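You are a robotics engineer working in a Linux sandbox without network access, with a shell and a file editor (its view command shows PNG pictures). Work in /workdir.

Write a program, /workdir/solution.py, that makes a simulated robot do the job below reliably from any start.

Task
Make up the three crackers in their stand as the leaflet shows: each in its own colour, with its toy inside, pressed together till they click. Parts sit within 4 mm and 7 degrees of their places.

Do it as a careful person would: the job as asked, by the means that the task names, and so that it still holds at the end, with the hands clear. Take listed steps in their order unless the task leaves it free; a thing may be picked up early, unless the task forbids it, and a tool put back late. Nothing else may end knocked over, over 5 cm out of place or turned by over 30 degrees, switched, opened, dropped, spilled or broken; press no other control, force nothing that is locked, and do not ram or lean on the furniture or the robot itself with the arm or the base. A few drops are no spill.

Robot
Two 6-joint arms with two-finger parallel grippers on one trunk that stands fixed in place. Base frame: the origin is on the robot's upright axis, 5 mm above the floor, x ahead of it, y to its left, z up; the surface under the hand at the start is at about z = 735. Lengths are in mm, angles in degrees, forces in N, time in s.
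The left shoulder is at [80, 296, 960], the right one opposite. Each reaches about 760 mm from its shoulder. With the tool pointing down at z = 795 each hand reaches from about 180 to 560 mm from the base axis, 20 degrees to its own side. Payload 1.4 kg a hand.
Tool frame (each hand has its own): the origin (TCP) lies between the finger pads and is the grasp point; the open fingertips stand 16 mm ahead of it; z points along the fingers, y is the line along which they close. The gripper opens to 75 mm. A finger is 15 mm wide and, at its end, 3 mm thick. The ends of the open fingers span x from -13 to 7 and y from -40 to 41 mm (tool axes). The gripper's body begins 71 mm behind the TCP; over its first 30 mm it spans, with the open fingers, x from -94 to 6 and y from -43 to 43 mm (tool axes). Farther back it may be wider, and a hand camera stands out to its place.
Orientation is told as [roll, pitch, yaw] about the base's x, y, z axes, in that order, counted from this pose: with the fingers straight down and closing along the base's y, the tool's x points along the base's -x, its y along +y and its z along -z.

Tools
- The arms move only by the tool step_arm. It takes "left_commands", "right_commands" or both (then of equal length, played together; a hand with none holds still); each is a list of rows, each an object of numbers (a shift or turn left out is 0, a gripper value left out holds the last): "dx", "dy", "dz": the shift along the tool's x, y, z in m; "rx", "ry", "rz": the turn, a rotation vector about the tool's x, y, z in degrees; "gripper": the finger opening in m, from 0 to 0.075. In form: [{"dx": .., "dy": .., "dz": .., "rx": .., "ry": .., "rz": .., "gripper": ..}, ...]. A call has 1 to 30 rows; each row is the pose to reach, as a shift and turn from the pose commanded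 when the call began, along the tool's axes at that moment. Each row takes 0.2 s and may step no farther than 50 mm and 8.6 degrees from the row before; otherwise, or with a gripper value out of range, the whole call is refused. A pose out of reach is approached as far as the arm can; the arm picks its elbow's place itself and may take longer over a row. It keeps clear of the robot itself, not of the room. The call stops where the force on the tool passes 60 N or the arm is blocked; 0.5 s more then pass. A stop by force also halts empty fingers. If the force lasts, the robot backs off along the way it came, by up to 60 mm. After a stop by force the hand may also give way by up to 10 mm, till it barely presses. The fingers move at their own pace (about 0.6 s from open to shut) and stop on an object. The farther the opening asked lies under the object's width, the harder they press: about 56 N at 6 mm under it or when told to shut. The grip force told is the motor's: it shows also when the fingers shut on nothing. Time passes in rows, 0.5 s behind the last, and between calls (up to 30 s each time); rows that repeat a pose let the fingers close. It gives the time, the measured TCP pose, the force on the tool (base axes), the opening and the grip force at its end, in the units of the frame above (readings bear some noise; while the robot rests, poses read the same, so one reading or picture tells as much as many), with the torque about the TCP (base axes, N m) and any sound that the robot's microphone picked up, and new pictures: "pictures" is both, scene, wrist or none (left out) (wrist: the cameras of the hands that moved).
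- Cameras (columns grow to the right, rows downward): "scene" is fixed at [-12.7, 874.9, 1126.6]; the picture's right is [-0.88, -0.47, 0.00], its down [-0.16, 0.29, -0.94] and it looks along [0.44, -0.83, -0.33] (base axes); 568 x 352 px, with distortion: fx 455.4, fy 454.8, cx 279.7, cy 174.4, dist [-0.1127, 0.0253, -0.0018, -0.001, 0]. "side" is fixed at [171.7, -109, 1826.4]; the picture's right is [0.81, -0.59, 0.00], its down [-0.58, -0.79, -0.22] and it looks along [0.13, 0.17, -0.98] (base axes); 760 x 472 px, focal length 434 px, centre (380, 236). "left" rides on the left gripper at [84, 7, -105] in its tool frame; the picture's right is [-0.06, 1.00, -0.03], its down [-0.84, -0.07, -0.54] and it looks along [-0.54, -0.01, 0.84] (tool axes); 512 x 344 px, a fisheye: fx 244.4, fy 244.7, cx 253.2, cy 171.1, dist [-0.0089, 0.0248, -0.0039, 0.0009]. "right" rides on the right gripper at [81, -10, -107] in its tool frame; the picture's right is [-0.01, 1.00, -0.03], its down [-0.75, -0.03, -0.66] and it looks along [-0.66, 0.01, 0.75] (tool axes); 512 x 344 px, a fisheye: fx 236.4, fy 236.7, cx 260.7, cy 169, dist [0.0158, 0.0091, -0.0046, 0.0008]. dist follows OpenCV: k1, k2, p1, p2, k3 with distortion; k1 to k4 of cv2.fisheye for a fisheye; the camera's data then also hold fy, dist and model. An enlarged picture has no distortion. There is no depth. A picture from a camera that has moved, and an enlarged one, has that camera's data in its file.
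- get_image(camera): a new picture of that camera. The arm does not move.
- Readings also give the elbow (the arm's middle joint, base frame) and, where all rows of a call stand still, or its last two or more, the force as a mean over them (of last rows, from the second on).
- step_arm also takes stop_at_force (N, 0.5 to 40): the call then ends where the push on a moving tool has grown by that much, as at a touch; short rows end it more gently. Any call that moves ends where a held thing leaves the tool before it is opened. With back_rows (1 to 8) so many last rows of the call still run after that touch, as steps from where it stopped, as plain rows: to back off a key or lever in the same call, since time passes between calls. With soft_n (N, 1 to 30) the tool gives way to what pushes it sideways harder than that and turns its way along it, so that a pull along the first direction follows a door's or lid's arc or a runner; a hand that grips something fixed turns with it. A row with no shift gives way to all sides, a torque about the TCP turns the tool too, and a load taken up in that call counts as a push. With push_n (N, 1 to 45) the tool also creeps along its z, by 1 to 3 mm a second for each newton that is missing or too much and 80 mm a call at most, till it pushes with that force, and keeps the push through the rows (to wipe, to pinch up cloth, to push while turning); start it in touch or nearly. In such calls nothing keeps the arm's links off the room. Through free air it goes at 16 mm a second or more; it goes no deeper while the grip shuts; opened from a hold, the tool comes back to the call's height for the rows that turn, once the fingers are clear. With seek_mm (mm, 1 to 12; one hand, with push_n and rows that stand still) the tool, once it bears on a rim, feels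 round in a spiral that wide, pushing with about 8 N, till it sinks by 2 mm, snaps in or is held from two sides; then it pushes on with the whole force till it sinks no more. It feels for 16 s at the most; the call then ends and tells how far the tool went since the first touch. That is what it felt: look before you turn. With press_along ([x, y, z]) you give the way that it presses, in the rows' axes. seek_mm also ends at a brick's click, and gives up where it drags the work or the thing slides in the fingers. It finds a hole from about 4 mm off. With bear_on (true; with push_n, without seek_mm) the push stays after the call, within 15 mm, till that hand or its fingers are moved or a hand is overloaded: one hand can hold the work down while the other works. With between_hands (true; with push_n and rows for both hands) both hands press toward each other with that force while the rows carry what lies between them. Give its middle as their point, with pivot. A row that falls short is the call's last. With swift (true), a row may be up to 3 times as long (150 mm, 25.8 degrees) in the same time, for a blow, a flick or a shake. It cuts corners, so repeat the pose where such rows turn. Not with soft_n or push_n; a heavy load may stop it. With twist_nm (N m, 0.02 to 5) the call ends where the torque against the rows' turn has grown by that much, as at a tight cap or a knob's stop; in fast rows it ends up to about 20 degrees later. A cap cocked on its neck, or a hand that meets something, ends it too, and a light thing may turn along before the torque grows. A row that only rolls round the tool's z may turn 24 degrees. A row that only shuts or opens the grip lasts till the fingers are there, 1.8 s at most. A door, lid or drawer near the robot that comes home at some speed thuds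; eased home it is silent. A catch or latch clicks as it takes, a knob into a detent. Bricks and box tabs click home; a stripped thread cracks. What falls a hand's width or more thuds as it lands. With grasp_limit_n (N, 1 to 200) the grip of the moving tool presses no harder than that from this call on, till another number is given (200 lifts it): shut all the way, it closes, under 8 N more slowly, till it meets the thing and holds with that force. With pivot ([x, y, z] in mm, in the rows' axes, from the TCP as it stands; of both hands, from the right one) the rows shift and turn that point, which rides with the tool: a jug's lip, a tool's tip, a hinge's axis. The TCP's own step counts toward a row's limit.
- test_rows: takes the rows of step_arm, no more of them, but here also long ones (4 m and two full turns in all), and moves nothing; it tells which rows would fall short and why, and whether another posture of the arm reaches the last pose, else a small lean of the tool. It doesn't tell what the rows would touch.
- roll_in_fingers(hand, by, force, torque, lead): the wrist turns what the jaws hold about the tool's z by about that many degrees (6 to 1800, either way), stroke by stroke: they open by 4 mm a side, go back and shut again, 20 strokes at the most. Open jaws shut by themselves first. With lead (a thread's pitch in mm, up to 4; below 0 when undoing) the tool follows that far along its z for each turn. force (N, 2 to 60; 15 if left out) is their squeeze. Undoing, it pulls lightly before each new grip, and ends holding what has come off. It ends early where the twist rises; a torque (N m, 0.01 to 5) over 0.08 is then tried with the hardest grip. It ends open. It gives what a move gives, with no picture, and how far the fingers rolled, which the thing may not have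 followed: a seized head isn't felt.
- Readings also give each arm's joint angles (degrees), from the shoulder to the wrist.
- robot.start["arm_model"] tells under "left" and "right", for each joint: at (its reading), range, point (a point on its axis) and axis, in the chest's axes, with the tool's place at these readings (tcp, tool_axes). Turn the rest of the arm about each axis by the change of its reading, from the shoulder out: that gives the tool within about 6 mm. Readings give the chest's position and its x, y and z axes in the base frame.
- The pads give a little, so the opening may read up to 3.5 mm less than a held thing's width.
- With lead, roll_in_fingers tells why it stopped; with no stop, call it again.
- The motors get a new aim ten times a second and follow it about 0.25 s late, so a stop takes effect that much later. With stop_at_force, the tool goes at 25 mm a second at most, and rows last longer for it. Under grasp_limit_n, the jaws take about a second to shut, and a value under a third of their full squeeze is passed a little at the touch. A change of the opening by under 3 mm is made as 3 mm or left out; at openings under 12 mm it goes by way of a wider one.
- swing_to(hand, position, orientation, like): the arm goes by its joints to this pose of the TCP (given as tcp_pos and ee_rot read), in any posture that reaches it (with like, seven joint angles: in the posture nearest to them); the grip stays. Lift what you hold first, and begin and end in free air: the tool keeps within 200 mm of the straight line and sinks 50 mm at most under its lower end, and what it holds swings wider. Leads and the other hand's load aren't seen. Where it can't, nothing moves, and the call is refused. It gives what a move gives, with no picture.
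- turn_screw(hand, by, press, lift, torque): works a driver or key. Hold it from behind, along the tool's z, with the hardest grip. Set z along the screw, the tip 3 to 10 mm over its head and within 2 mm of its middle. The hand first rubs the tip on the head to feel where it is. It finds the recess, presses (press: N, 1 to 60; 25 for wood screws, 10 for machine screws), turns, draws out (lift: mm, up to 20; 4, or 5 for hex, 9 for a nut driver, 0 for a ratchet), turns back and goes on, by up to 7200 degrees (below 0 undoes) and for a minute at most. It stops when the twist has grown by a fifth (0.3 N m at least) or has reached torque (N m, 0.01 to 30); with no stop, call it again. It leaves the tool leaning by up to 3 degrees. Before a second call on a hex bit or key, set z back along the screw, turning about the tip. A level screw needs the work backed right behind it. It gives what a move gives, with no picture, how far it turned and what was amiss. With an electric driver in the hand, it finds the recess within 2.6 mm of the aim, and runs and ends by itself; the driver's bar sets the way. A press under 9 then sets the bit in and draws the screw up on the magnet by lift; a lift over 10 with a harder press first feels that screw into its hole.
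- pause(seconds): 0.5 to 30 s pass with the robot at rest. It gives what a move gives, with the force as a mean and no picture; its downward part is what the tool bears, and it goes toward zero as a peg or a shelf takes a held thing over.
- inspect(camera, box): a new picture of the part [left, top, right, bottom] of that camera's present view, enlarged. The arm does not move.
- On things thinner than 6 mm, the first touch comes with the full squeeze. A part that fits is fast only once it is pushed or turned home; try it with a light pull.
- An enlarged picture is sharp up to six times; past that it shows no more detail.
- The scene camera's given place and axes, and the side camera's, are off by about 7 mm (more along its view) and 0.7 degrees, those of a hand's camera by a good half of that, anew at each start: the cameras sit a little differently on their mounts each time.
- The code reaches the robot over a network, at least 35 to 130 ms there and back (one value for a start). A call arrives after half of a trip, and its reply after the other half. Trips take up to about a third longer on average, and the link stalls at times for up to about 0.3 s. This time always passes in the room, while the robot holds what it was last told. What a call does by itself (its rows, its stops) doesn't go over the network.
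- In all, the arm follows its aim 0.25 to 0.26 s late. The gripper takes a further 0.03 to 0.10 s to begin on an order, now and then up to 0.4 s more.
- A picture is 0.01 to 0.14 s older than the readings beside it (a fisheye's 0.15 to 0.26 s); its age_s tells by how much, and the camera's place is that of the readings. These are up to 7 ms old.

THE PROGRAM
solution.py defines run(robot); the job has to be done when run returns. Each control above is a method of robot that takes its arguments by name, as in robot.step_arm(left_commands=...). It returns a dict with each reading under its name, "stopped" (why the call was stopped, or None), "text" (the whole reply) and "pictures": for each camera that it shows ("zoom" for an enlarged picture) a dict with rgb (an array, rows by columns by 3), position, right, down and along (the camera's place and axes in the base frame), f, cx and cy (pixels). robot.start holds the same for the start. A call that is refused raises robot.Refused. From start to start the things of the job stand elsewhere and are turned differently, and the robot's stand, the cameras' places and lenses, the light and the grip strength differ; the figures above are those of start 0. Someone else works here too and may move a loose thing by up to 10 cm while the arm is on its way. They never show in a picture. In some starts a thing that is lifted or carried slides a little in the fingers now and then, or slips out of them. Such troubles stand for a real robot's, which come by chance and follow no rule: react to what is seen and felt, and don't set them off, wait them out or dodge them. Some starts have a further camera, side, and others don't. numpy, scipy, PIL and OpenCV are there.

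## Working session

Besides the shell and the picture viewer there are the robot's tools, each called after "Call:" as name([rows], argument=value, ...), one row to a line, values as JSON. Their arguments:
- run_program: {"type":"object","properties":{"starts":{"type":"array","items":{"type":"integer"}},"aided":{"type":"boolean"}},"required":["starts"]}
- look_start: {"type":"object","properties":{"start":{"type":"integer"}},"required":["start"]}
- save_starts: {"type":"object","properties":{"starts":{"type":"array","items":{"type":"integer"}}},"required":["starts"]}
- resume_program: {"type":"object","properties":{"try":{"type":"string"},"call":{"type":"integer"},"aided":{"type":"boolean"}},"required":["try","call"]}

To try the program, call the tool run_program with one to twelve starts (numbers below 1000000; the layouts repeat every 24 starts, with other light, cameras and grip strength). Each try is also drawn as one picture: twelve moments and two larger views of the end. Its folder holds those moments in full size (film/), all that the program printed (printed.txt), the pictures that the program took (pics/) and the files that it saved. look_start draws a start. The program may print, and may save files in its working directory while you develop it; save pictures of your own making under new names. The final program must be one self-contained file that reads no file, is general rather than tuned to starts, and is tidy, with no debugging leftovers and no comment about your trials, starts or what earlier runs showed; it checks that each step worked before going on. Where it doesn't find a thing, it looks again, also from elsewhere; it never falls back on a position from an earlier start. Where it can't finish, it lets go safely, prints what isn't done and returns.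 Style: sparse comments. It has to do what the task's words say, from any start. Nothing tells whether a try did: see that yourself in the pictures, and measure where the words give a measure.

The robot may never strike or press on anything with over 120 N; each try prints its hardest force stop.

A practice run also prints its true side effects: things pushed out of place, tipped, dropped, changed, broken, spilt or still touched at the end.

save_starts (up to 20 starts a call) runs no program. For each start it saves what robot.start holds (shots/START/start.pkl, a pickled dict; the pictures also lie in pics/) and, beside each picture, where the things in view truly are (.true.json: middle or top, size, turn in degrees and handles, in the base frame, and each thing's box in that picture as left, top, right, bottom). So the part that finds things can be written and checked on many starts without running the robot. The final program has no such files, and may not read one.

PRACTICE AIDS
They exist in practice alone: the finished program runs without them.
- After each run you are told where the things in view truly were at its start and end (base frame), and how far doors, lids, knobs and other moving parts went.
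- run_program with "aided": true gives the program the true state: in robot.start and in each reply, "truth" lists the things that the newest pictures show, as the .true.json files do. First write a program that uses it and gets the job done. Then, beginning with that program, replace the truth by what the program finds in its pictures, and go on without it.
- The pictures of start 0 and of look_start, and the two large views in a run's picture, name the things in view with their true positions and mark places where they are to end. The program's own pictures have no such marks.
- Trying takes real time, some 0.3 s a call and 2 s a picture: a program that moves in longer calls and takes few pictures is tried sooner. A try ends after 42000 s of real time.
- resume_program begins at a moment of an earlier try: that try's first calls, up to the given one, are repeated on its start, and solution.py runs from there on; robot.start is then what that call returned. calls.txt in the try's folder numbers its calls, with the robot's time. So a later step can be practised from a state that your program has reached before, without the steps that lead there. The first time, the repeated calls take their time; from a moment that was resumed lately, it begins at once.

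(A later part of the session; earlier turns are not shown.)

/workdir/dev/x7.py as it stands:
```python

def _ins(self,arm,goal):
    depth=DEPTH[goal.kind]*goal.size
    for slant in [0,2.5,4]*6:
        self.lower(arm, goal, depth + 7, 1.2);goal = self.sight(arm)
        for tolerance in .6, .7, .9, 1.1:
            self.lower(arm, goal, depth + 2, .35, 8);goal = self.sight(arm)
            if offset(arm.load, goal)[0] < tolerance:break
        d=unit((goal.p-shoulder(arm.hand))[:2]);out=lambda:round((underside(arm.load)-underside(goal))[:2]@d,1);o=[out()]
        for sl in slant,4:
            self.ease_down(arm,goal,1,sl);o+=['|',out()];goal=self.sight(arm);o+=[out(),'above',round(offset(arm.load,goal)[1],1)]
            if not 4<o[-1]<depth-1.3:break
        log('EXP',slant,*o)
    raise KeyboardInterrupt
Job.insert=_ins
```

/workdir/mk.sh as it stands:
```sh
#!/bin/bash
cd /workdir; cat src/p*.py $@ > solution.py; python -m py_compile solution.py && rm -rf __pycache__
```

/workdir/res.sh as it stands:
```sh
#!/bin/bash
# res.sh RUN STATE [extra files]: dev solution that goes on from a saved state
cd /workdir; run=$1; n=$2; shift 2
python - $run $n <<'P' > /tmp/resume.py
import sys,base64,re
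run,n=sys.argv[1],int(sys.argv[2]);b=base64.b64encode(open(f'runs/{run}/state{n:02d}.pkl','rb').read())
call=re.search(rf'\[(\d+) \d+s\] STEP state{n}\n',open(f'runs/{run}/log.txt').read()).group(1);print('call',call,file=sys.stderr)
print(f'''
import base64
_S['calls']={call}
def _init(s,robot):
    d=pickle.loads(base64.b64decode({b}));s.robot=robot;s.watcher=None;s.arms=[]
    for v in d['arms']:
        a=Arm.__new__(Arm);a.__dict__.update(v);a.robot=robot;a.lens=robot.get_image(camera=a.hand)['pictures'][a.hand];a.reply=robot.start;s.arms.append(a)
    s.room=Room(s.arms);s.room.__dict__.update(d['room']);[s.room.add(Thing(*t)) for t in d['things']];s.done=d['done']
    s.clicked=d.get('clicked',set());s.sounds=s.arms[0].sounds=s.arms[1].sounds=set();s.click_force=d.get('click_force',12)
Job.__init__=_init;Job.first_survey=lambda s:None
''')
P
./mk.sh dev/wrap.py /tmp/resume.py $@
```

```bash
cd /workdir && cat src/p8_job.py
```

```text
# ---------------------------------------------------------------- the job

# postures of the left arm; the right one mirrors them
SURVEY = np.array([[26, 23, 81, 82, 33, -77], [-23, 0, 83, 84, -17, -64], [-42, 3, 123, 77, -31, 28],
                   [-17, 31, 76, 83, -27, 64], [-10, 35, 36, 84, 8, -25], [-16, -11, 86, 83, -4, 32],
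                   [3, -18, 129, 47, 30, 67], [2, 36, 42, 84, -8, 20], [41, 21, 68, 77, 26, 73]], float)
PARK = np.array([55, -15, 100, 70, 0, 0.])
SQUEEZE = {"foot": 22, "toy": 14, "tube": 15, "crown": 22}
IN_HAND = (8, 1, 8, 1, 12, 1)
AT_REST = (12, 12, 1.5, 4, 4, 20)
SPANS = (10, 5, 2.5, 1.5)
HARDEST_PUSH = 48


def mirrored(arm, q):
    return q * np.where([1, 0, 0, 0, 1, 1], -SIDE[arm.hand], 1)


def twist_between(a, b):
    """The least turn that sets thing a like thing b."""
    return b.R @ a.R.T if isinstance(a.shape, Block) else align(a.axis, b.axis)


def underside(thing):
    return thing.p - thing.axis * thing.height / 2


def top_of(thing):
    return thing.p + thing.axis * thing.height / 2


def offset(thing, goal):
    """How far the thing's underside is beside and above its place, and its tilt."""
    shift = underside(thing) - underside(goal)
    return norm(shift[:2]), shift[2], angle(thing.axis, goal.axis)


def seated(thing, goal, tolerance=3):
    beside, above, tilt = offset(thing, goal)
    return beside < tolerance and abs(above) < tolerance and tilt < 2 * tolerance


def engaged(thing, goal):
    """Whether a push fit is far enough in to stand by itself."""
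    return thing.kind in PUSH_FITS and seated(thing, goal, 5.5)


def locate(thing, photo, others, turns):
    """Fit a thing close to where it is expected and, failing that, farther afield."""
    near = fit(thing, [photo], others, SPANS, (4, 4, 3.5) + turns)
    far = fit(thing, [photo], others, (20,) + SPANS, (12, 12, 8) + turns) if near.support < .55 else near
    return far if far.support > near.support + .1 else near


class Job:
    def __init__(self, robot):
        self.robot, self.sounds, self.done, self.clicked, self.click_force = robot, set(), set(), set(), 12
        self.arms = [Arm(robot, hand, self.sounds) for hand in SIDE]
        self.room, self.watcher, self.doubts = Room(self.arms), None, dict.fromkeys(PARTS, 0)

    # ---- moving about

    def travel(self, arm, joints, opening=None):
        arm.follow(self.room.route(arm, joints, opening or arm.gap), opening=opening, pace=.6 if arm.held else 1)

    def park(self, *arms):
        for arm in sorted(arms, key=lambda arm: self.room.gap(arm, arm.joints, arm.gap)):
            if abs(arm.joints - mirrored(arm, PARK)).max() > 10:
                self.travel(arm, mirrored(arm, PARK), None if arm.held else 75)

    def partner(self, arm):
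        return self.arms[arm is self.arms[0]]

    def back_off(self, arm):
        """Draw the open hand away along the clearest of a few lines."""
        (R, p), shares = arm.pose, np.linspace(.15, 1, 6)[:, None]
        ways = unit(np.array([-R[:, 2], Z - 2 * R[:, 2], Z - R[:, 2], Z, Z - R[:, 0], Z + R[:, 0]])) * BACK_OFF
        joints = arm.solve(R, p + shares * ways[:, None])
        gaps = np.where(arm.leeway(joints) > 0, self.room.gap(arm, np.nan_to_num(joints), arm.gap), -99)
        best = (np.minimum(gaps, 3).sum(1) - np.arange(len(ways))).argmax()
        reachable = joints[best][np.logical_and.accumulate(gaps[best] > -99)]
        if len(reachable):
            arm.follow(reachable)

    # ---- looking

    def first_survey(self):
        room, photos = self.room, []
        for arm in self.arms:
            arm.take_up()
        for shift in np.array([[0] * 6, [6, -4, -3, -5, 0, 12], [-5, -6, 0, -8, 0, -12]]):
            for q, arm in itertools.product(SURVEY + shift, self.arms):
                arm.follow(mirrored(arm, q), opening=75)
                photos.append(arm.photo())
            with contextlib.suppress(Trouble):
                points = calibrate(self.arms, photos)
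                room.leaflets = find_leaflets(points, room.floor)
                find(room, [STAND], photos)
            if STAND in room.things:
                break
        else:
            raise Trouble("the stand is nowhere to be seen")
        stand = room.things[STAND]
        room.size, room.floor = stand.size, stand.p[2] - stand.height / 2
        room.mat, room.leaflets = find_mat(room, photos), find_leaflets(points, room.floor)
        self.search(photos)

    def survey(self, thorough):
        """Look over the whole table again, from further places if thorough, and find what is no longer where it was."""
        room, photos = self.room, []
        self.sounds.discard("thud")
        for arm in self.arms:
            postures = list(mirrored(arm, SURVEY))
            for x, y in lattice([280, 560], [80, 330, 580]) if thorough else ():
                place = np.array([x, -SIDE[arm.hand] * y, room.floor + 20])
                with contextlib.suppress(Trouble):
                    postures.append(room.viewpoint(arm, [Thing("toy", "red", 1, np.eye(3), place)], 80))
            for q in postures:
                with contextlib.suppress(Trouble):
                    if room.gap(arm, q, 75) > 25:
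                        self.travel(arm, q, 75)
                        photos.append(arm.photo())
            self.park(arm)
        self.follow_stand(photos)
        for known in [thing for key, thing in room.things.items() if key not in self.done | {STAND}]:
            seen = room.add(judge(known, photos, room.others(known)))
            if seen.merit < .15 or norm(seen.p - known.p) > 6:
                del room.things[known.key]
        for colour in COLOURS:
            self.recheck(colour, photos)
        self.search(photos, 7 if thorough else 4)

    def follow_stand(self, photos):
        """Find the stand again, in case it has slid."""
        room, known = self.room, self.room.things[STAND]
        seen = judge(known, photos, room.others(known))
        if seen.merit < .25:
            seen = ranked([seen] + candidates(room, known, photos, 4))[0]
        if seen.merit < .1:
            raise Trouble("the stand is nowhere to be seen")
        self.move_work((seen.p - known.p) * [1, 1, 0], heading(seen.R[:, 0]) - heading(known.R[:, 0]))

    def move_work(self, shift, yaw=0):
        """Note a new place for the stand and all that is built on it."""
        room, twist, middle = self.room, spin(Z, yaw), self.room.things[STAND].p
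        for thing in [room.things[key] for key in self.done | {STAND}]:
            room.add(thing.at(twist @ thing.R, middle + shift + twist @ (thing.p - middle)))

    def recheck(self, colour, photos):
        """Go down a cracker to the first part that shows in its place. Those above it are no longer done."""
        room = self.room
        for key in [key for key in PARTS[::-1] if key[1] == colour and base_key(*key) in self.done | {STAND}]:
            goal = seat(room, *key)
            if key in self.done or key not in room.things:
                seen = judge(room.add(goal), photos, room.others(goal))
                if seen.merit < .25 or not seated(seen, goal):
                    seen = self.examine(goal, goal.kind == "toy") if key in self.done or seen.merit > .1 else None
                if seen and key in self.done and seated(seen, goal, 4.5 if goal.kind == "toy" else 7):
                    return
                self.done.discard(key)
                del room.things[key]
                if seen:
                    room.add(seen)
            if key in room.things and engaged(room.things[key], goal):
                return

    def search(self, photos, count=4):
        """Find the missing parts, and whatever else lies about."""
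        room, missing = self.room, [key for key in PARTS if key not in self.room.things]
        find(room, [key for key in missing if key[0] != "toy"], photos, count)
        for key in sorted(missing, key=lambda key: key[0] == "toy"):
            if key not in room.things or room.things[key].merit < .27:
                self.find_closely(Thing(*key, room.size), photos, count)
        self.park(*self.arms)
        room.clutter = find_clutter(room, photos)

    def find_closely(self, thing, photos, count):
        """Take a close look at the likeliest places of a thing that is too small or unclear to tell from afar."""
        room, visited = self.room, []
        for guess in sorted(candidates(room, thing, photos, count), key=lambda t: -t.merit * room.nearness(t.p)):
            likely = guess.merit > .08 and not any(overlap(guess, other) for other in room.others(thing))
            if likely and len(visited) < count - 2 and all(norm(guess.p - p) > 25 for p in visited):
                visited.append(guess.p)
                if seen := self.examine(guess, True):
                    room.add(seen)
                    return

    def examine(self, guess, any_pose):
        """The thing's pose from close-ups of two sides, or None if it is not there."""
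        room, photos, others = self.room, [], self.room.others(guess)
        for arm in sorted(self.arms, key=lambda a: norm(guess.p - shoulder(a.hand))):
            with contextlib.suppress(Trouble):
                while len(photos) < 2:
                    self.park(self.partner(arm))
                    self.travel(arm, room.viewpoint(arm, [guess], 35 + 15 * len(photos), [p.p for p in photos]), 75)
                    photos.append(arm.close_up([guess], 1.5 * guess.radius))
        guesses = [guess] + (guesses_at(room, guess, guess.p, photos, guess.kind != "toy") if any_pose and photos else [])
        seen = ranked(judge(trial, photos, others) for trial in guesses)[0]
        least = {"die": .62, "bell": .72, "toadstool": .68}.get(str(guess), .6 if any_pose else .45) + .2 * (1 - room.nearness(seen.p))
        return seen if seen.support > least else None

    def compare(self, thing, photos):
        """Measure a part against the one that it goes on; each photo tells the two ways across its line of sight.
        Gives the part with its tilt corrected and its place relative to it, or None if no photo shows both."""
        room, goal = self.room, seat(self.room, *thing.key)
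        base, others = room.things[base_key(*thing.key)], room.others(thing)
        weights, values = [np.diag([.01, .01, .03])], [[underside(goal) - underside(thing), thing.axis, 0 * Z]]
        for photo in photos:
            top = locate(thing, photo, others, (2, 2, 2))
            under = locate(base, photo, [t for t in others if t is not base] + [top], (.3, .3, .7))
            if min(top.support, under.support) > .42:
                ray = unit(goal.p - photo.p)
                weights.append((np.eye(3) - .98 * np.outer(ray, ray)) * top.support * under.support)
                place = under.world(base.local(underside(goal)))
                values.append([place - underside(top), top.axis, place - underside(goal)])
        if len(weights) == 1:
            return None
        way, axis, shift = np.linalg.solve(sum(weights), (weights @ inverse(np.array(values))).sum(0)).T
        self.move_work(shift * [.6, .6, 0])
        goal.p = goal.p - underside(goal) + underside(thing) + way
        return thing.at(align(thing.axis, axis) @ thing.R, underside(thing) + unit(axis) * thing.height / 2), goal

    def joint_photos(self, arm, thing):
        goal = seat(self.room, *thing.key)
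        under = goal.at(goal.R, goal.p - 12 * Z) if thing.kind == "foot" else self.room.things[base_key(*thing.key)]
        photos = [hand.close_up([thing, under], 25 if thing.kind == "foot" else 10) for hand in (arm, self.watcher) if hand]
        if self.watcher:
            photos[1].balls = placed(hand_balls(arm, arm.gap), *arm.pose)
        return photos

    def measure(self, arm, thing=None):
        """The given or else the held part, and its place, as this arm reckons. The watcher moves if it sees too little."""
        eyes = []
        while True:
            photos = self.joint_photos(arm, thing or arm.load)
            if measured := self.compare(thing or self.feel(arm, photos[0]), photos):
                return measured
            eyes.append(photos[-1].p)
            if len(eyes) == 3:
                raise Trouble(f"the {thing or arm.held} does not show over its place")
            self.post_watcher(arm, thing or arm.load, eyes)

    def sight(self, arm):
        """Where the held part has to go."""
        load, goal = self.measure(arm)
        arm.hold(load)
        return goal

    def feel(self, arm, photo):
        """Measure where the held part sits in the fingers."""
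        load, (R, p), things = arm.load, arm.pose, self.room.things.values()
        if arm.gap < 5:
            raise Trouble(f"the {load} is no longer in the fingers")
        best = fit(load, [photo], things, (12, 6, 3, 1.5), IN_HAND, R)
        for slide, tilt in lattice([0, 14], [0, -20, 20, -45, 45])[1:]:
            if best.support < .55:
                twist = spin(R[:, 1], tilt)
                trial = load.at(twist @ load.R, p + twist @ (load.p - p) - Z * slide * load.radius / 22)
                best = max(best, fit(trial, [photo], things, (12, 6, 3, 1.5), IN_HAND, R), key=lambda t: t.support + .05 * (t is best))
        if best.support < .3:
            raise Trouble(f"the {load} does not show in the fingers")
        arm.hold(best)
        return best

    # ---- handling

    def grasp(self, plan):
        """Close the fingers on the thing. False if a last look shows that the plan no longer fits it."""
        room, arm, thing = self.room, plan.arm, plan.thing
        room.mishaps[thing.key] += 1
        self.travel(arm, arm.solve(plan.R, plan.p - BACK_OFF * plan.R[:, 2]), plan.opening)
        seen = fit(thing, [arm.close_up([thing])], room.others(thing), SPANS, AT_REST)
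        if seen.support < .5:
            del room.things[thing.key]
            raise Trouble(f"the {thing} is not where it was")
        twist = twist_between(thing, room.add(seen))
        if norm(seen.p - thing.p) > 7 or norm(turn_of(twist)) > 12:
            return False
        R, p = twist @ plan.R, seen.p + twist @ (plan.p - thing.p)
        if arm.leeway(arm.solve(R, p)) < 2 or thing.kind == "toy" and str(thing) != "die":
            R = plan.R
        arm.settle(R, p - 40 * R[:, 2], 1.5)
        arm.settle(R, p, 1, tries=4)
        arm.fingers(0, grasp_limit_n=SQUEEZE[thing.kind])
        if not 1.1 * thing.radius < arm.gap < 2 * thing.radius + 4:
            arm.fingers(plan.opening)
            raise Trouble(f"the fingers missed the {thing}")
        arm.hold(room.things.pop(thing.key))
        arm.held.p[1] = 0
        room.mishaps[thing.key] -= 1
        self.clicked.discard(thing.key)
        self.sounds.discard("click")
        return True

    def lift(self, arm, height=40):
        R, p = arm.pose
        arm.line(R, p + Z * height)
        self.feel(arm, arm.close_up([arm.load]))

    def grip_options(self, arm, goal, rise=40):
        return Options(self.room, arm, goal, arm.held.R.T[None], -(arm.held.p @ arm.held.R)[None], rise=rise, least=GRAZING)

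    def over(self, arm, goal, height):
        """The tool pose that has the held part at this height over its goal."""
        R = twist_between(arm.load, goal) @ arm.pose[0]
        return R, goal.p + Z * height - R @ arm.held.p

    def lower(self, arm, goal, height, tolerance, tries=6):
        R, p = self.over(arm, goal, height)
        arm.settle(R, p, tolerance, arm.held.p - R[2] * goal.stature, tries)

    def ease_down(self, arm, goal, height, slant=0):
        """Lower in one slow move, slanting against the way that the arm swerves when the part meets resistance."""
        R, p = self.over(arm, goal, height)
        J = jacobian(arm.hand, arm.joints, underside(goal))[:, :3]
        arm.ease(R, p - slant * unit((J[:, 2] / STIFFNESS) @ J * [1, 1, 0]))

    def release(self, arm, thing, opening):
        arm.fingers(opening)
        arm.held = None
        self.room.add(thing)
        self.back_off(arm)

    def set_down(self, arm, rest=None):
        """Put the held thing on the mat: on this rest if the grip allows, else on any."""
        options = self.grip_options(arm, rest) if rest else None
        if not options or options.cost[0] > 40:
            poses = rests(self.room, arm.load, False) + rests(self.room, arm.load, True)
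            options = min((self.grip_options(arm, pose) for pose in poses), default=None,
                          key=lambda o: o.cost[0] + angle(o.thing.axis, Z) / 10)
        if not options or np.isinf(options.cost[0]):
            raise Trouble(f"there is no place to set the {arm.held} down")
        rest = options.thing
        self.travel(arm, arm.solve(options.R[0], options.p[0] + 40 * Z))
        self.feel(arm, arm.close_up([arm.load]))
        for height in 30, 5:
            self.lower(arm, rest, height, 1.5, 3)
        self.ease_down(arm, rest, -1.5)
        self.release(arm, arm.load, options.opening[0])

    def post_watcher(self, arm, thing, eyes=()):
        """Bring the other hand's camera to see the thing's joint from the side, out of the working arm's way."""
        watcher, goal, (R, p) = self.partner(arm), seat(self.room, *thing.key), arm.pose
        rise = thing.p[2] - goal.p[2] if arm.held else 30
        p = p - Z * rise
        joints = arm.solve(R, p + [Z * rise, 0 * Z, -BACK_OFF * R[:, 2]])
        joints = np.where(np.isnan(joints), arm.joints, joints)
        body = np.vstack(np.concatenate([placed(OTHER_HAND, *arm.forward(joints)), arm_balls(arm, joints)], 1))
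        hand = np.vstack([placed(hand_balls(arm, arm.gap), R, p), arm_balls(arm, joints[1])])
        joint = goal.at(goal.R, goal.p if goal.kind == "foot" else underside(goal))
        joint.key, joint.size = base_key(*goal.key), goal.size * (2 if goal.kind == "toy" else 1)
        self.watcher, eyes = watcher, [arm.camera(joints[1])[1], *eyes]
        for _ in range(2):
            with contextlib.suppress(Trouble):
                return self.travel(watcher, self.room.viewpoint(watcher, [joint], 25, eyes, hand, body), 75)
        self.watcher = None
        self.park(watcher)

    def place(self, arm):
        """Carry the held part to its seat and put it in."""
        room, kind, key = self.room, arm.held.kind, arm.held.key
        options = self.grip_options(arm, seat(room, *key), HOVER[kind])
        if options.cost[0] > 40:
            room.detours[key] += 1
            return self.set_down(arm)
        self.travel(arm, arm.solve(options.R[0], options.p[0] + Z * HOVER[kind]))
        self.post_watcher(arm, arm.load)
        goal = self.sight(arm)
        if kind == "tube":
            self.check_toy(arm)
            self.lower(arm, goal, HOVER[kind] - 12, 1.2)
            goal = self.sight(arm)
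        self.lower(arm, goal, HOVER[kind] - 15, 1.2)
        goal = self.insert(arm, goal)
        self.release(arm, goal, options.opening[0])
        self.check(arm, goal, kind not in PUSH_FITS)

    def check_toy(self, arm):
        """See that the toy still stands there before its tube hides it."""
        toy = self.room.things["toy", arm.held.colour]
        seen = fit(toy, self.joint_photos(arm, toy), self.room.others(toy) + [arm.load], (8, 4, 2), noise=.4)
        if seen.support < .35 and not self.doubts[toy.key]:
            self.doubts[toy.key] += 1
            raise Trouble(f"the {toy} does not show on its foot")

    def insert(self, arm, goal):
        """Line the held part up and ease it down, anew whenever it lands on the rim."""
        depth, rest = DEPTH[goal.kind] * goal.size, 1 if goal.kind in PUSH_FITS else -.6
        for attempt in range(7):
            self.lower(arm, goal, depth + 7, 1.2)
            goal = self.sight(arm)
            for tolerance in .6, .7, .9, 1.1:
                self.lower(arm, goal, depth + 2, .35, 8)
                goal = self.sight(arm)
                if offset(arm.load, goal)[0] < tolerance:
                    break
            for nudge in range(3):
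                self.ease_down(arm, goal, rest - nudge)
                goal = self.sight(arm)
                beside, above, _ = offset(arm.load, goal)
                if "click" in self.sounds and engaged(arm.load, goal):
                    return goal
                if (above > depth - 4) if depth else (beside > 1.6 + .15 * attempt):
                    break
                if above < rest + 1.8 or nudge == 2:
                    return goal
        self.room.mishaps[goal.key] += 2
        raise Trouble(f"the {goal} does not go in")

    def tamp(self, thing):
        """Press a part home with the fingertips on its top."""
        room, goal, leans = self.room, seat(self.room, *thing.key), np.arange(-45, 46, 5)
        grip_R, tips = spin(Y, leans) @ DOWN, [1.5, 0, 16] - np.clip(leans / 3, -3, 3)[:, None] * X
        choices = [Options(room, arm, thing, grip_R, Z * thing.height / 2 - apply(grip_R, tips), rise=30, push=36) for arm in self.arms]
        plan = Plan(choices, choices, room.rng.random(len(leans)) * room.mishaps[thing.key])
        if np.isinf(plan.cost):
            raise Trouble(f"neither hand can press the {thing}")
        arm = plan.arm
        self.travel(arm, arm.solve(plan.R, plan.p + 30 * Z), 2 * thing.radius - 5 if thing.kind == "tube" else 18)
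        self.post_watcher(arm, thing)
        force = self.press_home(arm, self.touch(arm, thing, plan.R, (top_of(thing) - plan.p) @ plan.R))
        self.back_off(arm)
        self.doubts[thing.key] += force >= HARDEST_PUSH
        self.check(arm, goal, force > self.click_force if thing.key in self.clicked else self.doubts[thing.key] > 2)

    def touch(self, arm, thing, R, tip):
        """Set the point between the fingertips on the middle of the thing's top. Gives the thing as last seen."""
        for attempt in range(9):
            thing = fit(thing, [arm.close_up([thing])], self.room.others(thing), SPANS, AT_REST)
            if thing.support < .45:
                raise Trouble(f"the {thing} is not where it was")
            p, miss = top_of(thing) - R @ tip, abs((top_of(thing) - arm.pose[1]) @ arm.pose[0] - tip)
            if (miss < (2.5, .6 + .1 * attempt if thing.kind == "tube" else 3, 3)).all():
                return thing
            arm.settle(R, p + Z * (3.5 if attempt else 12), .5 if attempt else 1.5, tip)
            if attempt:
                arm.ease(R, p - 1.5 * Z)
        raise Trouble(f"the fingertips keep missing the {thing}")

    def press_home(self, arm, thing):
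        """Push down in steps to a little over the force that clicks, unless the hand wanders off. Gives the force reached."""
        (R, p), force = arm.pose, 0
        while force < HARDEST_PUSH and (thing.key not in self.clicked or force < self.click_force + 4):
            force += 3
            arm.press(R, p, top_of(thing), force)
            self.note_sounds(thing, force)
            moved = arm.pose[1] - p
            if abs(moved @ R[:, 1]) > (2.8 if thing.kind == "tube" else 5) or norm(moved[:2]) > 6 or -moved[2] > 8 + force / 3:
                break
        for share in .7, .4, .15, 0:
            arm.press(R, p, top_of(thing), force * share)
        arm.ease(R, p + 8 * Z)
        return force

    def note_sounds(self, thing, force=0):
        """A click is this part going home. A pop may be any joint opening, which pressing the crowns shuts again."""
        if "click" in self.sounds:
            self.clicked.add(thing.key)
            self.click_force = min(max(self.click_force, force), HARDEST_PUSH - 4)
        if "pop" in self.sounds:
            self.done -= {("crown", colour) for colour in COLOURS}
        self.sounds -= {"click", "pop"}

    def check(self, arm, thing, finished):
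        """Count a part as done if nothing is left to do to it and it shows in its place."""
        seen, goal = self.measure(arm, thing)
        self.room.add(seen.at(seen.R, seen.p - goal.p + seat(self.room, *thing.key).p))
        if finished and seated(seen, goal):
            self.done.add(thing.key)
        else:
            self.room.mishaps[thing.key] += 1
        self.note_sounds(thing)

    # ---- the order of work

    def step(self):
        """Work on the easiest part of the leaflet's first unfinished step."""
        room, kind = self.room, next(key[0] for key in PARTS if key not in self.done)
        loose = [thing for key, thing in room.things.items() if key not in self.done | {STAND}]
        due = [thing for thing in loose if thing.kind == kind]
        if not due:
            raise Trouble(f"a {kind} is nowhere to be seen")
        for thing in due:
            if engaged(thing, seat(room, *thing.key)):
                return self.tamp(thing)
        plan = next_plan(room, due, [thing for thing in loose if thing.p[2] - thing.stature < room.floor + 30])
        if self.grasp(plan):
            self.lift(plan.arm)
            if plan.final:
                self.place(plan.arm)
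            else:
                room.detours[plan.thing.key] += 1
                self.set_down(plan.arm, plan.goal)

    def let_go(self):
        """Set down whatever is held and bring both hands clear."""
        for arm in self.arms:
            if arm.held and engaged(arm.load, seat(self.room, *arm.held.key)):
                self.release(arm, arm.load, arm.gap + 12)
            if arm.held and arm.gap > 5:
                with contextlib.suppress(Trouble):
                    self.lift(arm, 45)
                    self.park(self.partner(arm))
                    self.set_down(arm)
            if arm.held:
                arm.fingers(min(arm.gap + 20, 75))
                arm.held = None
            if self.room.gap(arm, arm.joints, arm.gap) < 15:
                self.back_off(arm)
        self.park(*self.arms)

    def work(self):
        self.first_survey()
        troubles = 0
        for _ in range(60):
            try:
                if troubles:
                    self.let_go()
                    self.survey(thorough=troubles > 1)
                if len(self.done) == len(PARTS):
                    return
                self.step()
                self.park(*self.arms)
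                if "thud" in self.sounds:
                    raise Trouble("something was heard to fall")
                troubles = 0
            except (Trouble, self.robot.Refused) as error:
                troubles += 1
                if troubles > 5:
                    raise
                print(f"Looking again: {error}.")


def run(robot):
    job = Job(robot)
    try:
        job.work()
    except (Trouble, robot.Refused) as error:
        print(f"Giving up: {error}.")
    with contextlib.suppress(Trouble, robot.Refused):
        job.let_go()
    left = [str(Thing(*key)) for key in PARTS if key not in job.done]
    print(f"Not in place: {', '.join(left)}." if left else "All three crackers are made up.")
```

```bash
cd /workdir && sed -i "s/s.click_force=d.get('click_force',12)/s.click_force=d.get('click_force',12);s.doubts=dict.fromkeys(PARTS,0)/" res.sh && ./res.sh 020_start70 8 dev/x7.py && cat src/p3_arm.py
```

```text
# ---------------------------------------------------------------- the arms

STIFFNESS = np.radians([80, 80, 80, 11, 10, 10]) * 1000
FRICTION = np.array([.27, .8, .6, .5, .42, .38])
# rows: joint offsets, sag per N m, play, the camera's turn and shift on its bracket, the base's turn and shift
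USUAL_ERRORS = np.array([[0, .2, 0, 0, 0, 0], [0, .045, .03, .33, .5, 0], [.15, 0, 0, .08, .1, 0], [0] * 6, [0, -1.1, 0, 0, 0, 0]])
ERROR_SPREAD = np.array([[.7, .7, .7, 3, 3, 3], [.01, .02, .02, .15, .2, .1], [.04, .02, .02, .05, .05, .05],
                         [.35, .35, .35, 6, 6, 6], [.35, .35, .01, 5, 5, 5]])
# sections of a finger: tool z, least tool x, thickness
FINGER = np.array([(-71, -93, 22), (-56, -93, 22), (-38, -45, 17), (-5, -17, 6), (16, -3, 3)], float)
WIDE_VIEW = [90, 0, 430, 228]


class Trouble(Exception):
    """A step did not work out."""


def jacobian(hand, q, point=None):
    """Shift of a point on the tool, and the tool's turn, for a degree of each joint."""
    _, p, points, axes = chain(hand, q)
    point = p if point is None else point
    return np.concatenate([np.radians(np.cross(axes, point[..., None, :] - points)), axes], -1)


def true_joints(hand, q, slack, errors, strain=0):
    R, _, points, axes = chain(hand, q)
    middles = np.array([points[0], (points[1] + points[2]) / 2, (points[2] + points[3]) / 2,
                        .3 * points[3] + .7 * points[4], points[4] + 35 * R[:, 2], points[4] + 70 * R[:, 2]])
    weights = np.triu(np.tile([0, 14.4, 9.6, 4.6, 3.9, 6.9], (6, 1)))
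    load = ((np.cross(weights @ middles - weights.sum(1)[:, None] * points, -Z) * axes).sum(1) + strain) / 1000
    return q + errors[0] + errors[1] * load + errors[2] * np.r_[slack, np.tanh(load[1:] / .05)]


class Arm:
    """q holds the joint angles as read and aim those last commanded; paths are given in true angles."""

    def __init__(self, robot, hand, sounds):
        self.robot, self.hand, self.lens = robot, hand, robot.start["pictures"][hand]
        self.errors, self.lag = USUAL_ERRORS.copy(), np.array([-FRICTION, FRICTION])
        self.white = np.full(3, 180, np.float32)
        self.q, self.slack, self.strain, self.held, self.sounds, self.still = None, 0., np.zeros(6), None, sounds, True
        self.read(robot.start)
        self.aim = self.q
        (R, p), (camera_R, camera_p) = chain(hand, self.q)[:2], camera_pose(self.lens)
        self.mount = R.T @ camera_R, (camera_p - p) @ R

    def read(self, reply):
        self.reply, side, key = reply, SIDE[self.hand], self.hand + "_"
        q = (np.delete(reply[key + "joint angles"], 2) - [0, 0, 0, 0, 90, 0]) * [side, 1, 1, 1, side, side]
        R, p = chain(self.hand, q)[:2]
        told = Rotation.from_euler("xyz", reply[key + "ee_rot"], degrees=True).as_matrix() @ DOWN
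        weight = np.repeat([.3, 1], 3)
        J = jacobian(self.hand, q) * weight
        q = q + np.linalg.solve(J @ J.T + np.eye(6), J @ (np.r_[reply[key + "tcp_pos"] - p, turn_of(told @ R.T)] * weight))
        if self.q is not None:
            self.slack = np.clip(self.slack - (q - self.q)[0] / USUAL_ERRORS[2, 0], -1, 1)
        self.q, self.gap = q, reply[key + "finger_gap"]
        self.force = np.array(reply.get(key + "mean force", reply[key + "wrist_force"]))
        self.listen(reply)

    def listen(self, reply):
        heard = " ".join(re.findall("heard.*", reply.get("text", ""))).replace("snap", "click")
        self.sounds.update(sound for sound in ("click", "pop", "thud") if sound in heard)
        return reply

    @property
    def joints(self):
        return true_joints(self.hand, self.q, self.slack, self.errors, self.strain)

    @property
    def pose(self):
        return self.forward(self.joints)

    @property
    def load(self):
        """The held thing where it is now."""
        R, p = self.pose
        return self.held.at(R @ self.held.R, p + R @ self.held.p)

    def hold(self, thing):
        R, p = self.pose
        self.held = thing.at(R.T @ thing.R, (thing.p - p) @ R)

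    def base(self, errors=None):
        """The turn and shift from where the arm should stand to where it does."""
        error = (self.errors if errors is None else errors)[4]
        R = turn(error[:3])
        return R, error[3:] + shoulder(self.hand) - R @ shoulder(self.hand)

    def forward(self, joints, errors=None):
        (R, p), (base_R, base_p) = chain(self.hand, joints)[:2], self.base(errors)
        return base_R @ R, p @ base_R.T + base_p

    def solve(self, R, p):
        base_R, base_p = self.base()
        return joints_for(self.hand, base_R.T @ R, (p - base_p) @ base_R)

    def leeway(self, joints):
        """Degrees left to the nearest joint limit, or to a straight elbow."""
        q = joints - self.errors[0]
        return np.nan_to_num(np.minimum(np.minimum(q - LOWEST, HIGHEST - q).min(-1), q[..., 2] - 22), nan=-1)

    def bracket(self, errors=None):
        error = (self.errors if errors is None else errors)[3]
        return turn(error[:3]) @ self.mount[0], self.mount[1] + error[3:]

    def camera(self, joints, errors=None):
        (R, p), (camera_R, camera_p) = self.forward(joints, errors), self.bracket(errors)
        return R @ camera_R, p + R @ camera_p

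    def send(self, aims, opening=None, pace=1., **options):
        """Command joint angles, through rows as short as step_arm wants them."""
        aims = np.vstack([self.aim, np.clip(aims, LOWEST, HIGHEST)])
        fine = []
        for a, b in zip(aims, aims[1:]):
            rate = (b - a) @ jacobian(self.hand, np.linspace(a, b, 5))
            count = int(max(norm(rate[:, :3]).max() / 42, norm(rate[:, 3:]).max() / 7.5) / pace) + 1
            fine.extend(np.linspace(a, b, count + 1)[1:])
        for first in range(0, len(fine), 30):
            part = np.array(fine[first:first + 30])
            (R, p), (Rs, ps) = chain(self.hand, self.aim)[:2], chain(self.hand, part)[:2]
            rows = [dict(zip(("dx", "dy", "dz", "rx", "ry", "rz"), row), **{} if opening is None else
                         {"gripper": float(np.clip(opening, 0, 75)) / 1000})
                    for row in np.c_[(ps - p) @ R / 1000, turn_of(R.T @ Rs)].tolist()]
            self.read(self.robot.step_arm(**{self.hand + "_commands": rows}, **options))
            self.aim, self.still, why = part[-1], abs(part[-1] - self.aim).max() < .5, self.reply["stopped"]
            if why or abs(self.aim - self.q + self.strain / STIFFNESS).max() > (25 if self.strain.any() else 9):
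                self.take_up()
                raise Trouble(f"the {self.hand} arm was stopped: {why or 'it fell short'}")

    def take_up(self):
        """Make the commanded pose the one that the arm is in."""
        self.aim, self.strain, key = self.q, np.zeros(6), self.hand + "_"
        with contextlib.suppress(self.robot.Refused):
            self.read(self.robot.swing_to(hand=self.hand, position=list(self.reply[key + "tcp_pos"]),
                                          orientation=list(self.reply[key + "ee_rot"]), like=list(self.reply[key + "joint angles"])))

    def follow(self, path, **options):
        """Go through joint angles, leading each joint by the lag that its friction has shown."""
        goals = np.atleast_2d(path) - (self.joints - self.q)
        aims, before, lead = [], self.q, np.clip(self.aim - self.q, *self.lag)
        for goal in goals:
            way = np.sign(goal - before) * (abs(goal - before) > .04)
            wanted = np.where(way == 0, .8 * lead + .2 * self.lag.mean(0), np.where(way > 0, *self.lag[::-1]))
            if not aims:
                aims.append(before + .8 * wanted + .2 * self.lag.mean(0))
            before, lead = goal, wanted
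            aims.append(goal + lead)
        self.send(aims, **options)
        if abs(self.aim - self.q).max() > 3:
            return self.take_up()
        self.lag += .6 * np.clip(goals[-1] - self.q, -.6, .6) * [way < 0, way > 0]
        half = np.clip((self.lag[1] - self.lag[0]) / 2, .2 * FRICTION, 3 * FRICTION)
        self.lag = np.clip(self.lag.mean(0), -2.8, 2.8) + [-half, half]

    def line(self, R, p, step=8):
        from_R, from_p = self.pose
        twist = turn_of(R @ from_R.T)
        shares = np.linspace(0, 1, int(max(norm(p - from_p) / step, norm(twist) / 4)) + 2)[1:, None]
        path = self.solve(turn(shares * twist) @ from_R, from_p + shares * (p - from_p))
        if np.isnan(path).any() or self.leeway(path).min() < -2:
            raise Trouble(f"the {self.hand} arm cannot reach there")
        self.follow(path)

    def settle(self, R, p, tolerance, point=np.zeros(3), tries=6):
        """Go straight to a pose, correcting until this point of the tool is near enough."""
        for k in range(tries):
            self.line(R, p)
            now_R, now_p = self.pose
            if norm((now_p - p + (now_R - R) @ point) * [1, 1, .4]) < tolerance + .05 * k:
                break

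    def ease(self, R, p):
        """One slow move that may end in a touch, and so teaches nothing about friction."""
        lag = self.lag.copy()
        self.line(R, p, 1.5)
        self.lag = lag

    def press(self, R, p, point, force):
        """Push down through the point, keeping the tool's axes and its place in plan."""
        strain = force * np.degrees(jacobian(self.hand, self.joints, point)[:, 2])
        miss = self.solve(R, np.r_[p[:2], self.pose[1][2]]) - true_joints(self.hand, self.q, self.slack, self.errors, strain)
        more, self.strain = strain - self.strain, strain
        self.send(np.linspace(self.aim, self.aim + np.nan_to_num(miss) * .5 - more / STIFFNESS, 3)[1:])

    def fingers(self, opening, **options):
        self.send([self.aim] * 3, opening, **options)

    def photo(self, box=WIDE_VIEW):
        if not self.still:
            self.send([self.aim])
        photo = Photo(self.listen(self.robot.inspect(camera=self.hand, box=box))["pictures"]["zoom"])
        photo.arm, photo.q, photo.slack, photo.gap = self, self.q, self.slack, self.gap
        self.register(photo)
        return photo

    def register(self, photo):
        """Give a photo its pose and white, and mask the hand in it."""
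        photo.white, (photo.R, photo.p) = self.white, self.bracket()
        pieces = [lattice([-88, 6], [-44, 44], [-92, -62]), lattice([-73, -15], [-30, 30], [-140, -92])]
        for side, k in itertools.product((-1, 1), range(len(FINGER) - 1)):
            pieces.append(np.vstack([lattice([x - 1.5, 7.5], side * (photo.gap / 2 + np.array([-1, thick + 1.5])), [z + 1])
                                     for z, x, thick in FINGER[k:k + 2]]))
        mask = np.ones(photo.rgb.shape[:2], np.uint8)
        for piece in pieces:
            cv2.fillConvexPoly(mask, cv2.convexHull(photo.project(piece)[0].round().astype(np.int32)), 0)
        photo.free = mask > 0
        photo.R, photo.p = self.camera(true_joints(self.hand, photo.q, photo.slack, self.errors, self.strain))

    def close_up(self, things, margin=10):
        """A photo of just the part of the view that holds the things."""
        points = np.vstack([thing.surface for thing in things])
        R, p = self.camera(self.joints)
        v, lens = (points - p) @ R, self.lens
        v[:, 2] = np.maximum(v[:, 2], 20)
        K = np.array([[lens["f"], 0, lens["cx"]], [0, lens.get("fy", lens["f"]), lens["cy"]], [0, 0, 1]])
        pixels = cv2.fisheye.distortPoints(v[None, :, :2] / v[None, :, 2:], K, np.array(lens["dist"], float))[0]
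        size = np.array(lens["rgb"].shape[1::-1])
        half = np.clip(np.ptp(pixels, axis=0).max() / 2 + margin * lens["f"] / norm(v).min(), 20, 130)
        middle = np.clip((pixels.min(0) + pixels.max(0)) / 2, [half + 30, half], size - [half + 30, half])
        return self.photo(np.r_[middle - half, middle + half].round().astype(int).tolist())call 372
```

Call:
resume_program(try="020_start70", call=372, aided=true)

```text
start 70: the program ran to its end; ended at 942 s after 393 calls; force stops 0; side effects: cracker red tube is still touched; picture: runs/022_start70/film.png
truly, at the start (base frame, mm): cracker stand middle [409.0, -26.0, 751.0], turned -77.0 degrees; red cracker foot middle [271.0, 7.0, 774.0], turned 94.0 degrees; wooden die middle [401.0, -198.0, 752.0], turned -36.0 degrees; green cracker foot middle [508.0, -96.0, 774.0], turned -26.0 degrees; little brass bell middle [449.0, -220.0, 755.0], turned -79.0 degrees; blue cracker foot middle [370.0, 319.0, 774.0], turned -92.0 degrees; toy toadstool middle [360.0, -274.0, 755.0], turned -167.0 degrees; red cracker tube middle [326.0, 209.0, 763.0], turned -28.0 degrees; red cracker crown middle [287.0, -315.0, 764.0], turned -102.0 degrees; green cracker tube middle [492.0, 142.0, 763.0], turned -127.0 degrees; green cracker crown middle [380.0, -341.0, 764.0], turned -63.0 degrees; blue cracker tube middle [229.0, 324.0, 763.0], turned -163.0 degrees; blue cracker crown middle [452.0, -403.0, 764.0], turned -138.0 degrees; cracker board middle [371.0, -41.0, 737.0], turned -89.0 degrees; brass candle cup middle [521.0, -554.0, 757.0], turned -89.0 degrees; cracker leaflet middle [664.0, 58.0, 866.0], turned -89.0 degrees
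truly, at the end (base frame, mm): cracker stand middle [411.0, -30.0, 751.0], turned -77.0 degrees; red cracker foot middle [396.0, 57.0, 782.0], turned 135.0 degrees; wooden die middle [393.0, 57.0, 825.0], turned -63.0 degrees; green cracker foot middle [417.0, -29.0, 782.0], turned -12.0 degrees; little brass bell middle [417.0, -28.0, 829.0], turned 135.0 degrees; blue cracker foot middle [437.0, -113.0, 782.0], turned -79.0 degrees; toy toadstool middle [438.0, -113.0, 828.0], turned 26.0 degrees; red cracker tube middle [395.0, 58.0, 850.0], turned 11.0 degrees; red cracker crown middle [287.0, -315.0, 764.0], turned -102.0 degrees; green cracker tube middle [492.0, 142.0, 763.0], turned -127.0 degrees; green cracker crown middle [380.0, -341.0, 764.0], turned -63.0 degrees; blue cracker tube middle [229.0, 324.0, 763.0], turned -163.0 degrees; blue cracker crown middle [452.0, -403.0, 764.0], turned -138.0 degrees; cracker board middle [371.0, -41.0, 737.0], turned -89.0 degrees; cracker leaflet middle [664.0, 58.0, 866.0], turned -89.0 degrees
"solution.py", line 2156, in _ins
    raise KeyboardInterrupt
KeyboardInterrupt
```

```bash
cd /workdir && grep -E "EXP|TOY|SOUND" runs/022_start70/log.txt; grep -E "EXP|TOY|SOUND" runs/021_start70/log.txt | head -40
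```

```text
[375 612s] TOY red [1. 0. 0.]
[375 612s] TOY green [1. 1. 0.]
[375 612s] TOY blue [1. 1. 0.]
[417 657s] EXP 0 -0.0 | 3.3 0.4 above 7.0 | 0.8 0.4 above 7.0
[437 673s] EXP 2.5 0.3 | 1.8 0.3 above 7.0 | -0.0 0.2 above 6.7
[438 675s] TOY red [0.  2.  0.5]
[446 682s] TOY red [ 2. -1.  0.]
[462 694s] EXP 4 -0.1 | -1.6 -0.2 above 2.5
[503 729s] EXP 0 -0.2 | -0.3 -0.1 above 1.6
[504 731s] TOY red [ 2. -4.  0.]
[517 740s] EXP 2.5 -0.3 | -1.1 -0.2 above 3.3
[518 742s] TOY red [ 0. -3.  0.]
[534 755s] EXP 4 0.3 | -0.6 -0.2 above 3.0
[554 772s] TOY red [-2. -3.  0.]
[557 773s] EXP 0 -0.2 | 0.0 -0.1 above 1.6
[582 794s] EXP 2.5 -0.4 | -0.4 -0.1 above 3.2
[593 804s] TOY red [-5.  -2.   0.5]
[600 808s] EXP 4 -0.1 | -1.6 -0.4 above 4.5 | -0.4 -0.4 above 3.7
[613 818s] EXP 0 0.0 | 1.1 0.2 above 1.7
[614 820s] TOY red [-1. -4.  0.]
[633 836s] EXP 2.5 -0.1 | -1.2 -0.4 above 3.2
[634 838s] TOY red [-3. -4.  0.]
[646 846s] EXP 4 -0.1 | -1.4 -0.5 above 3.2
[647 847s] TOY red [-5. -3.  0.]
[666 861s] EXP 0 -0.1 | 0.2 -0.0 above 1.6
[690 883s] TOY red [-3. -2.  0.]
[693 884s] EXP 2.5 0.5 | -0.5 -0.3 above 3.6
[707 895s] EXP 4 -0.4 | -1.4 -0.5 above 2.5
[724 909s] EXP 0 0.1 | 0.2 -0.1 above 1.6
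[725 911s] TOY red [-4.  0.  0.]
[744 926s] EXP 2.5 0.1 | 2.2 0.3 above 7.5 | -2.1 -0.4 above 1.6
[750 931s] TOY red [-2.  0.  0.]
[765 942s] EXP 4 0.2 | -1.2 -0.5 above 2.9grep: runs/021_start70/log.txt: No such file or directory
```

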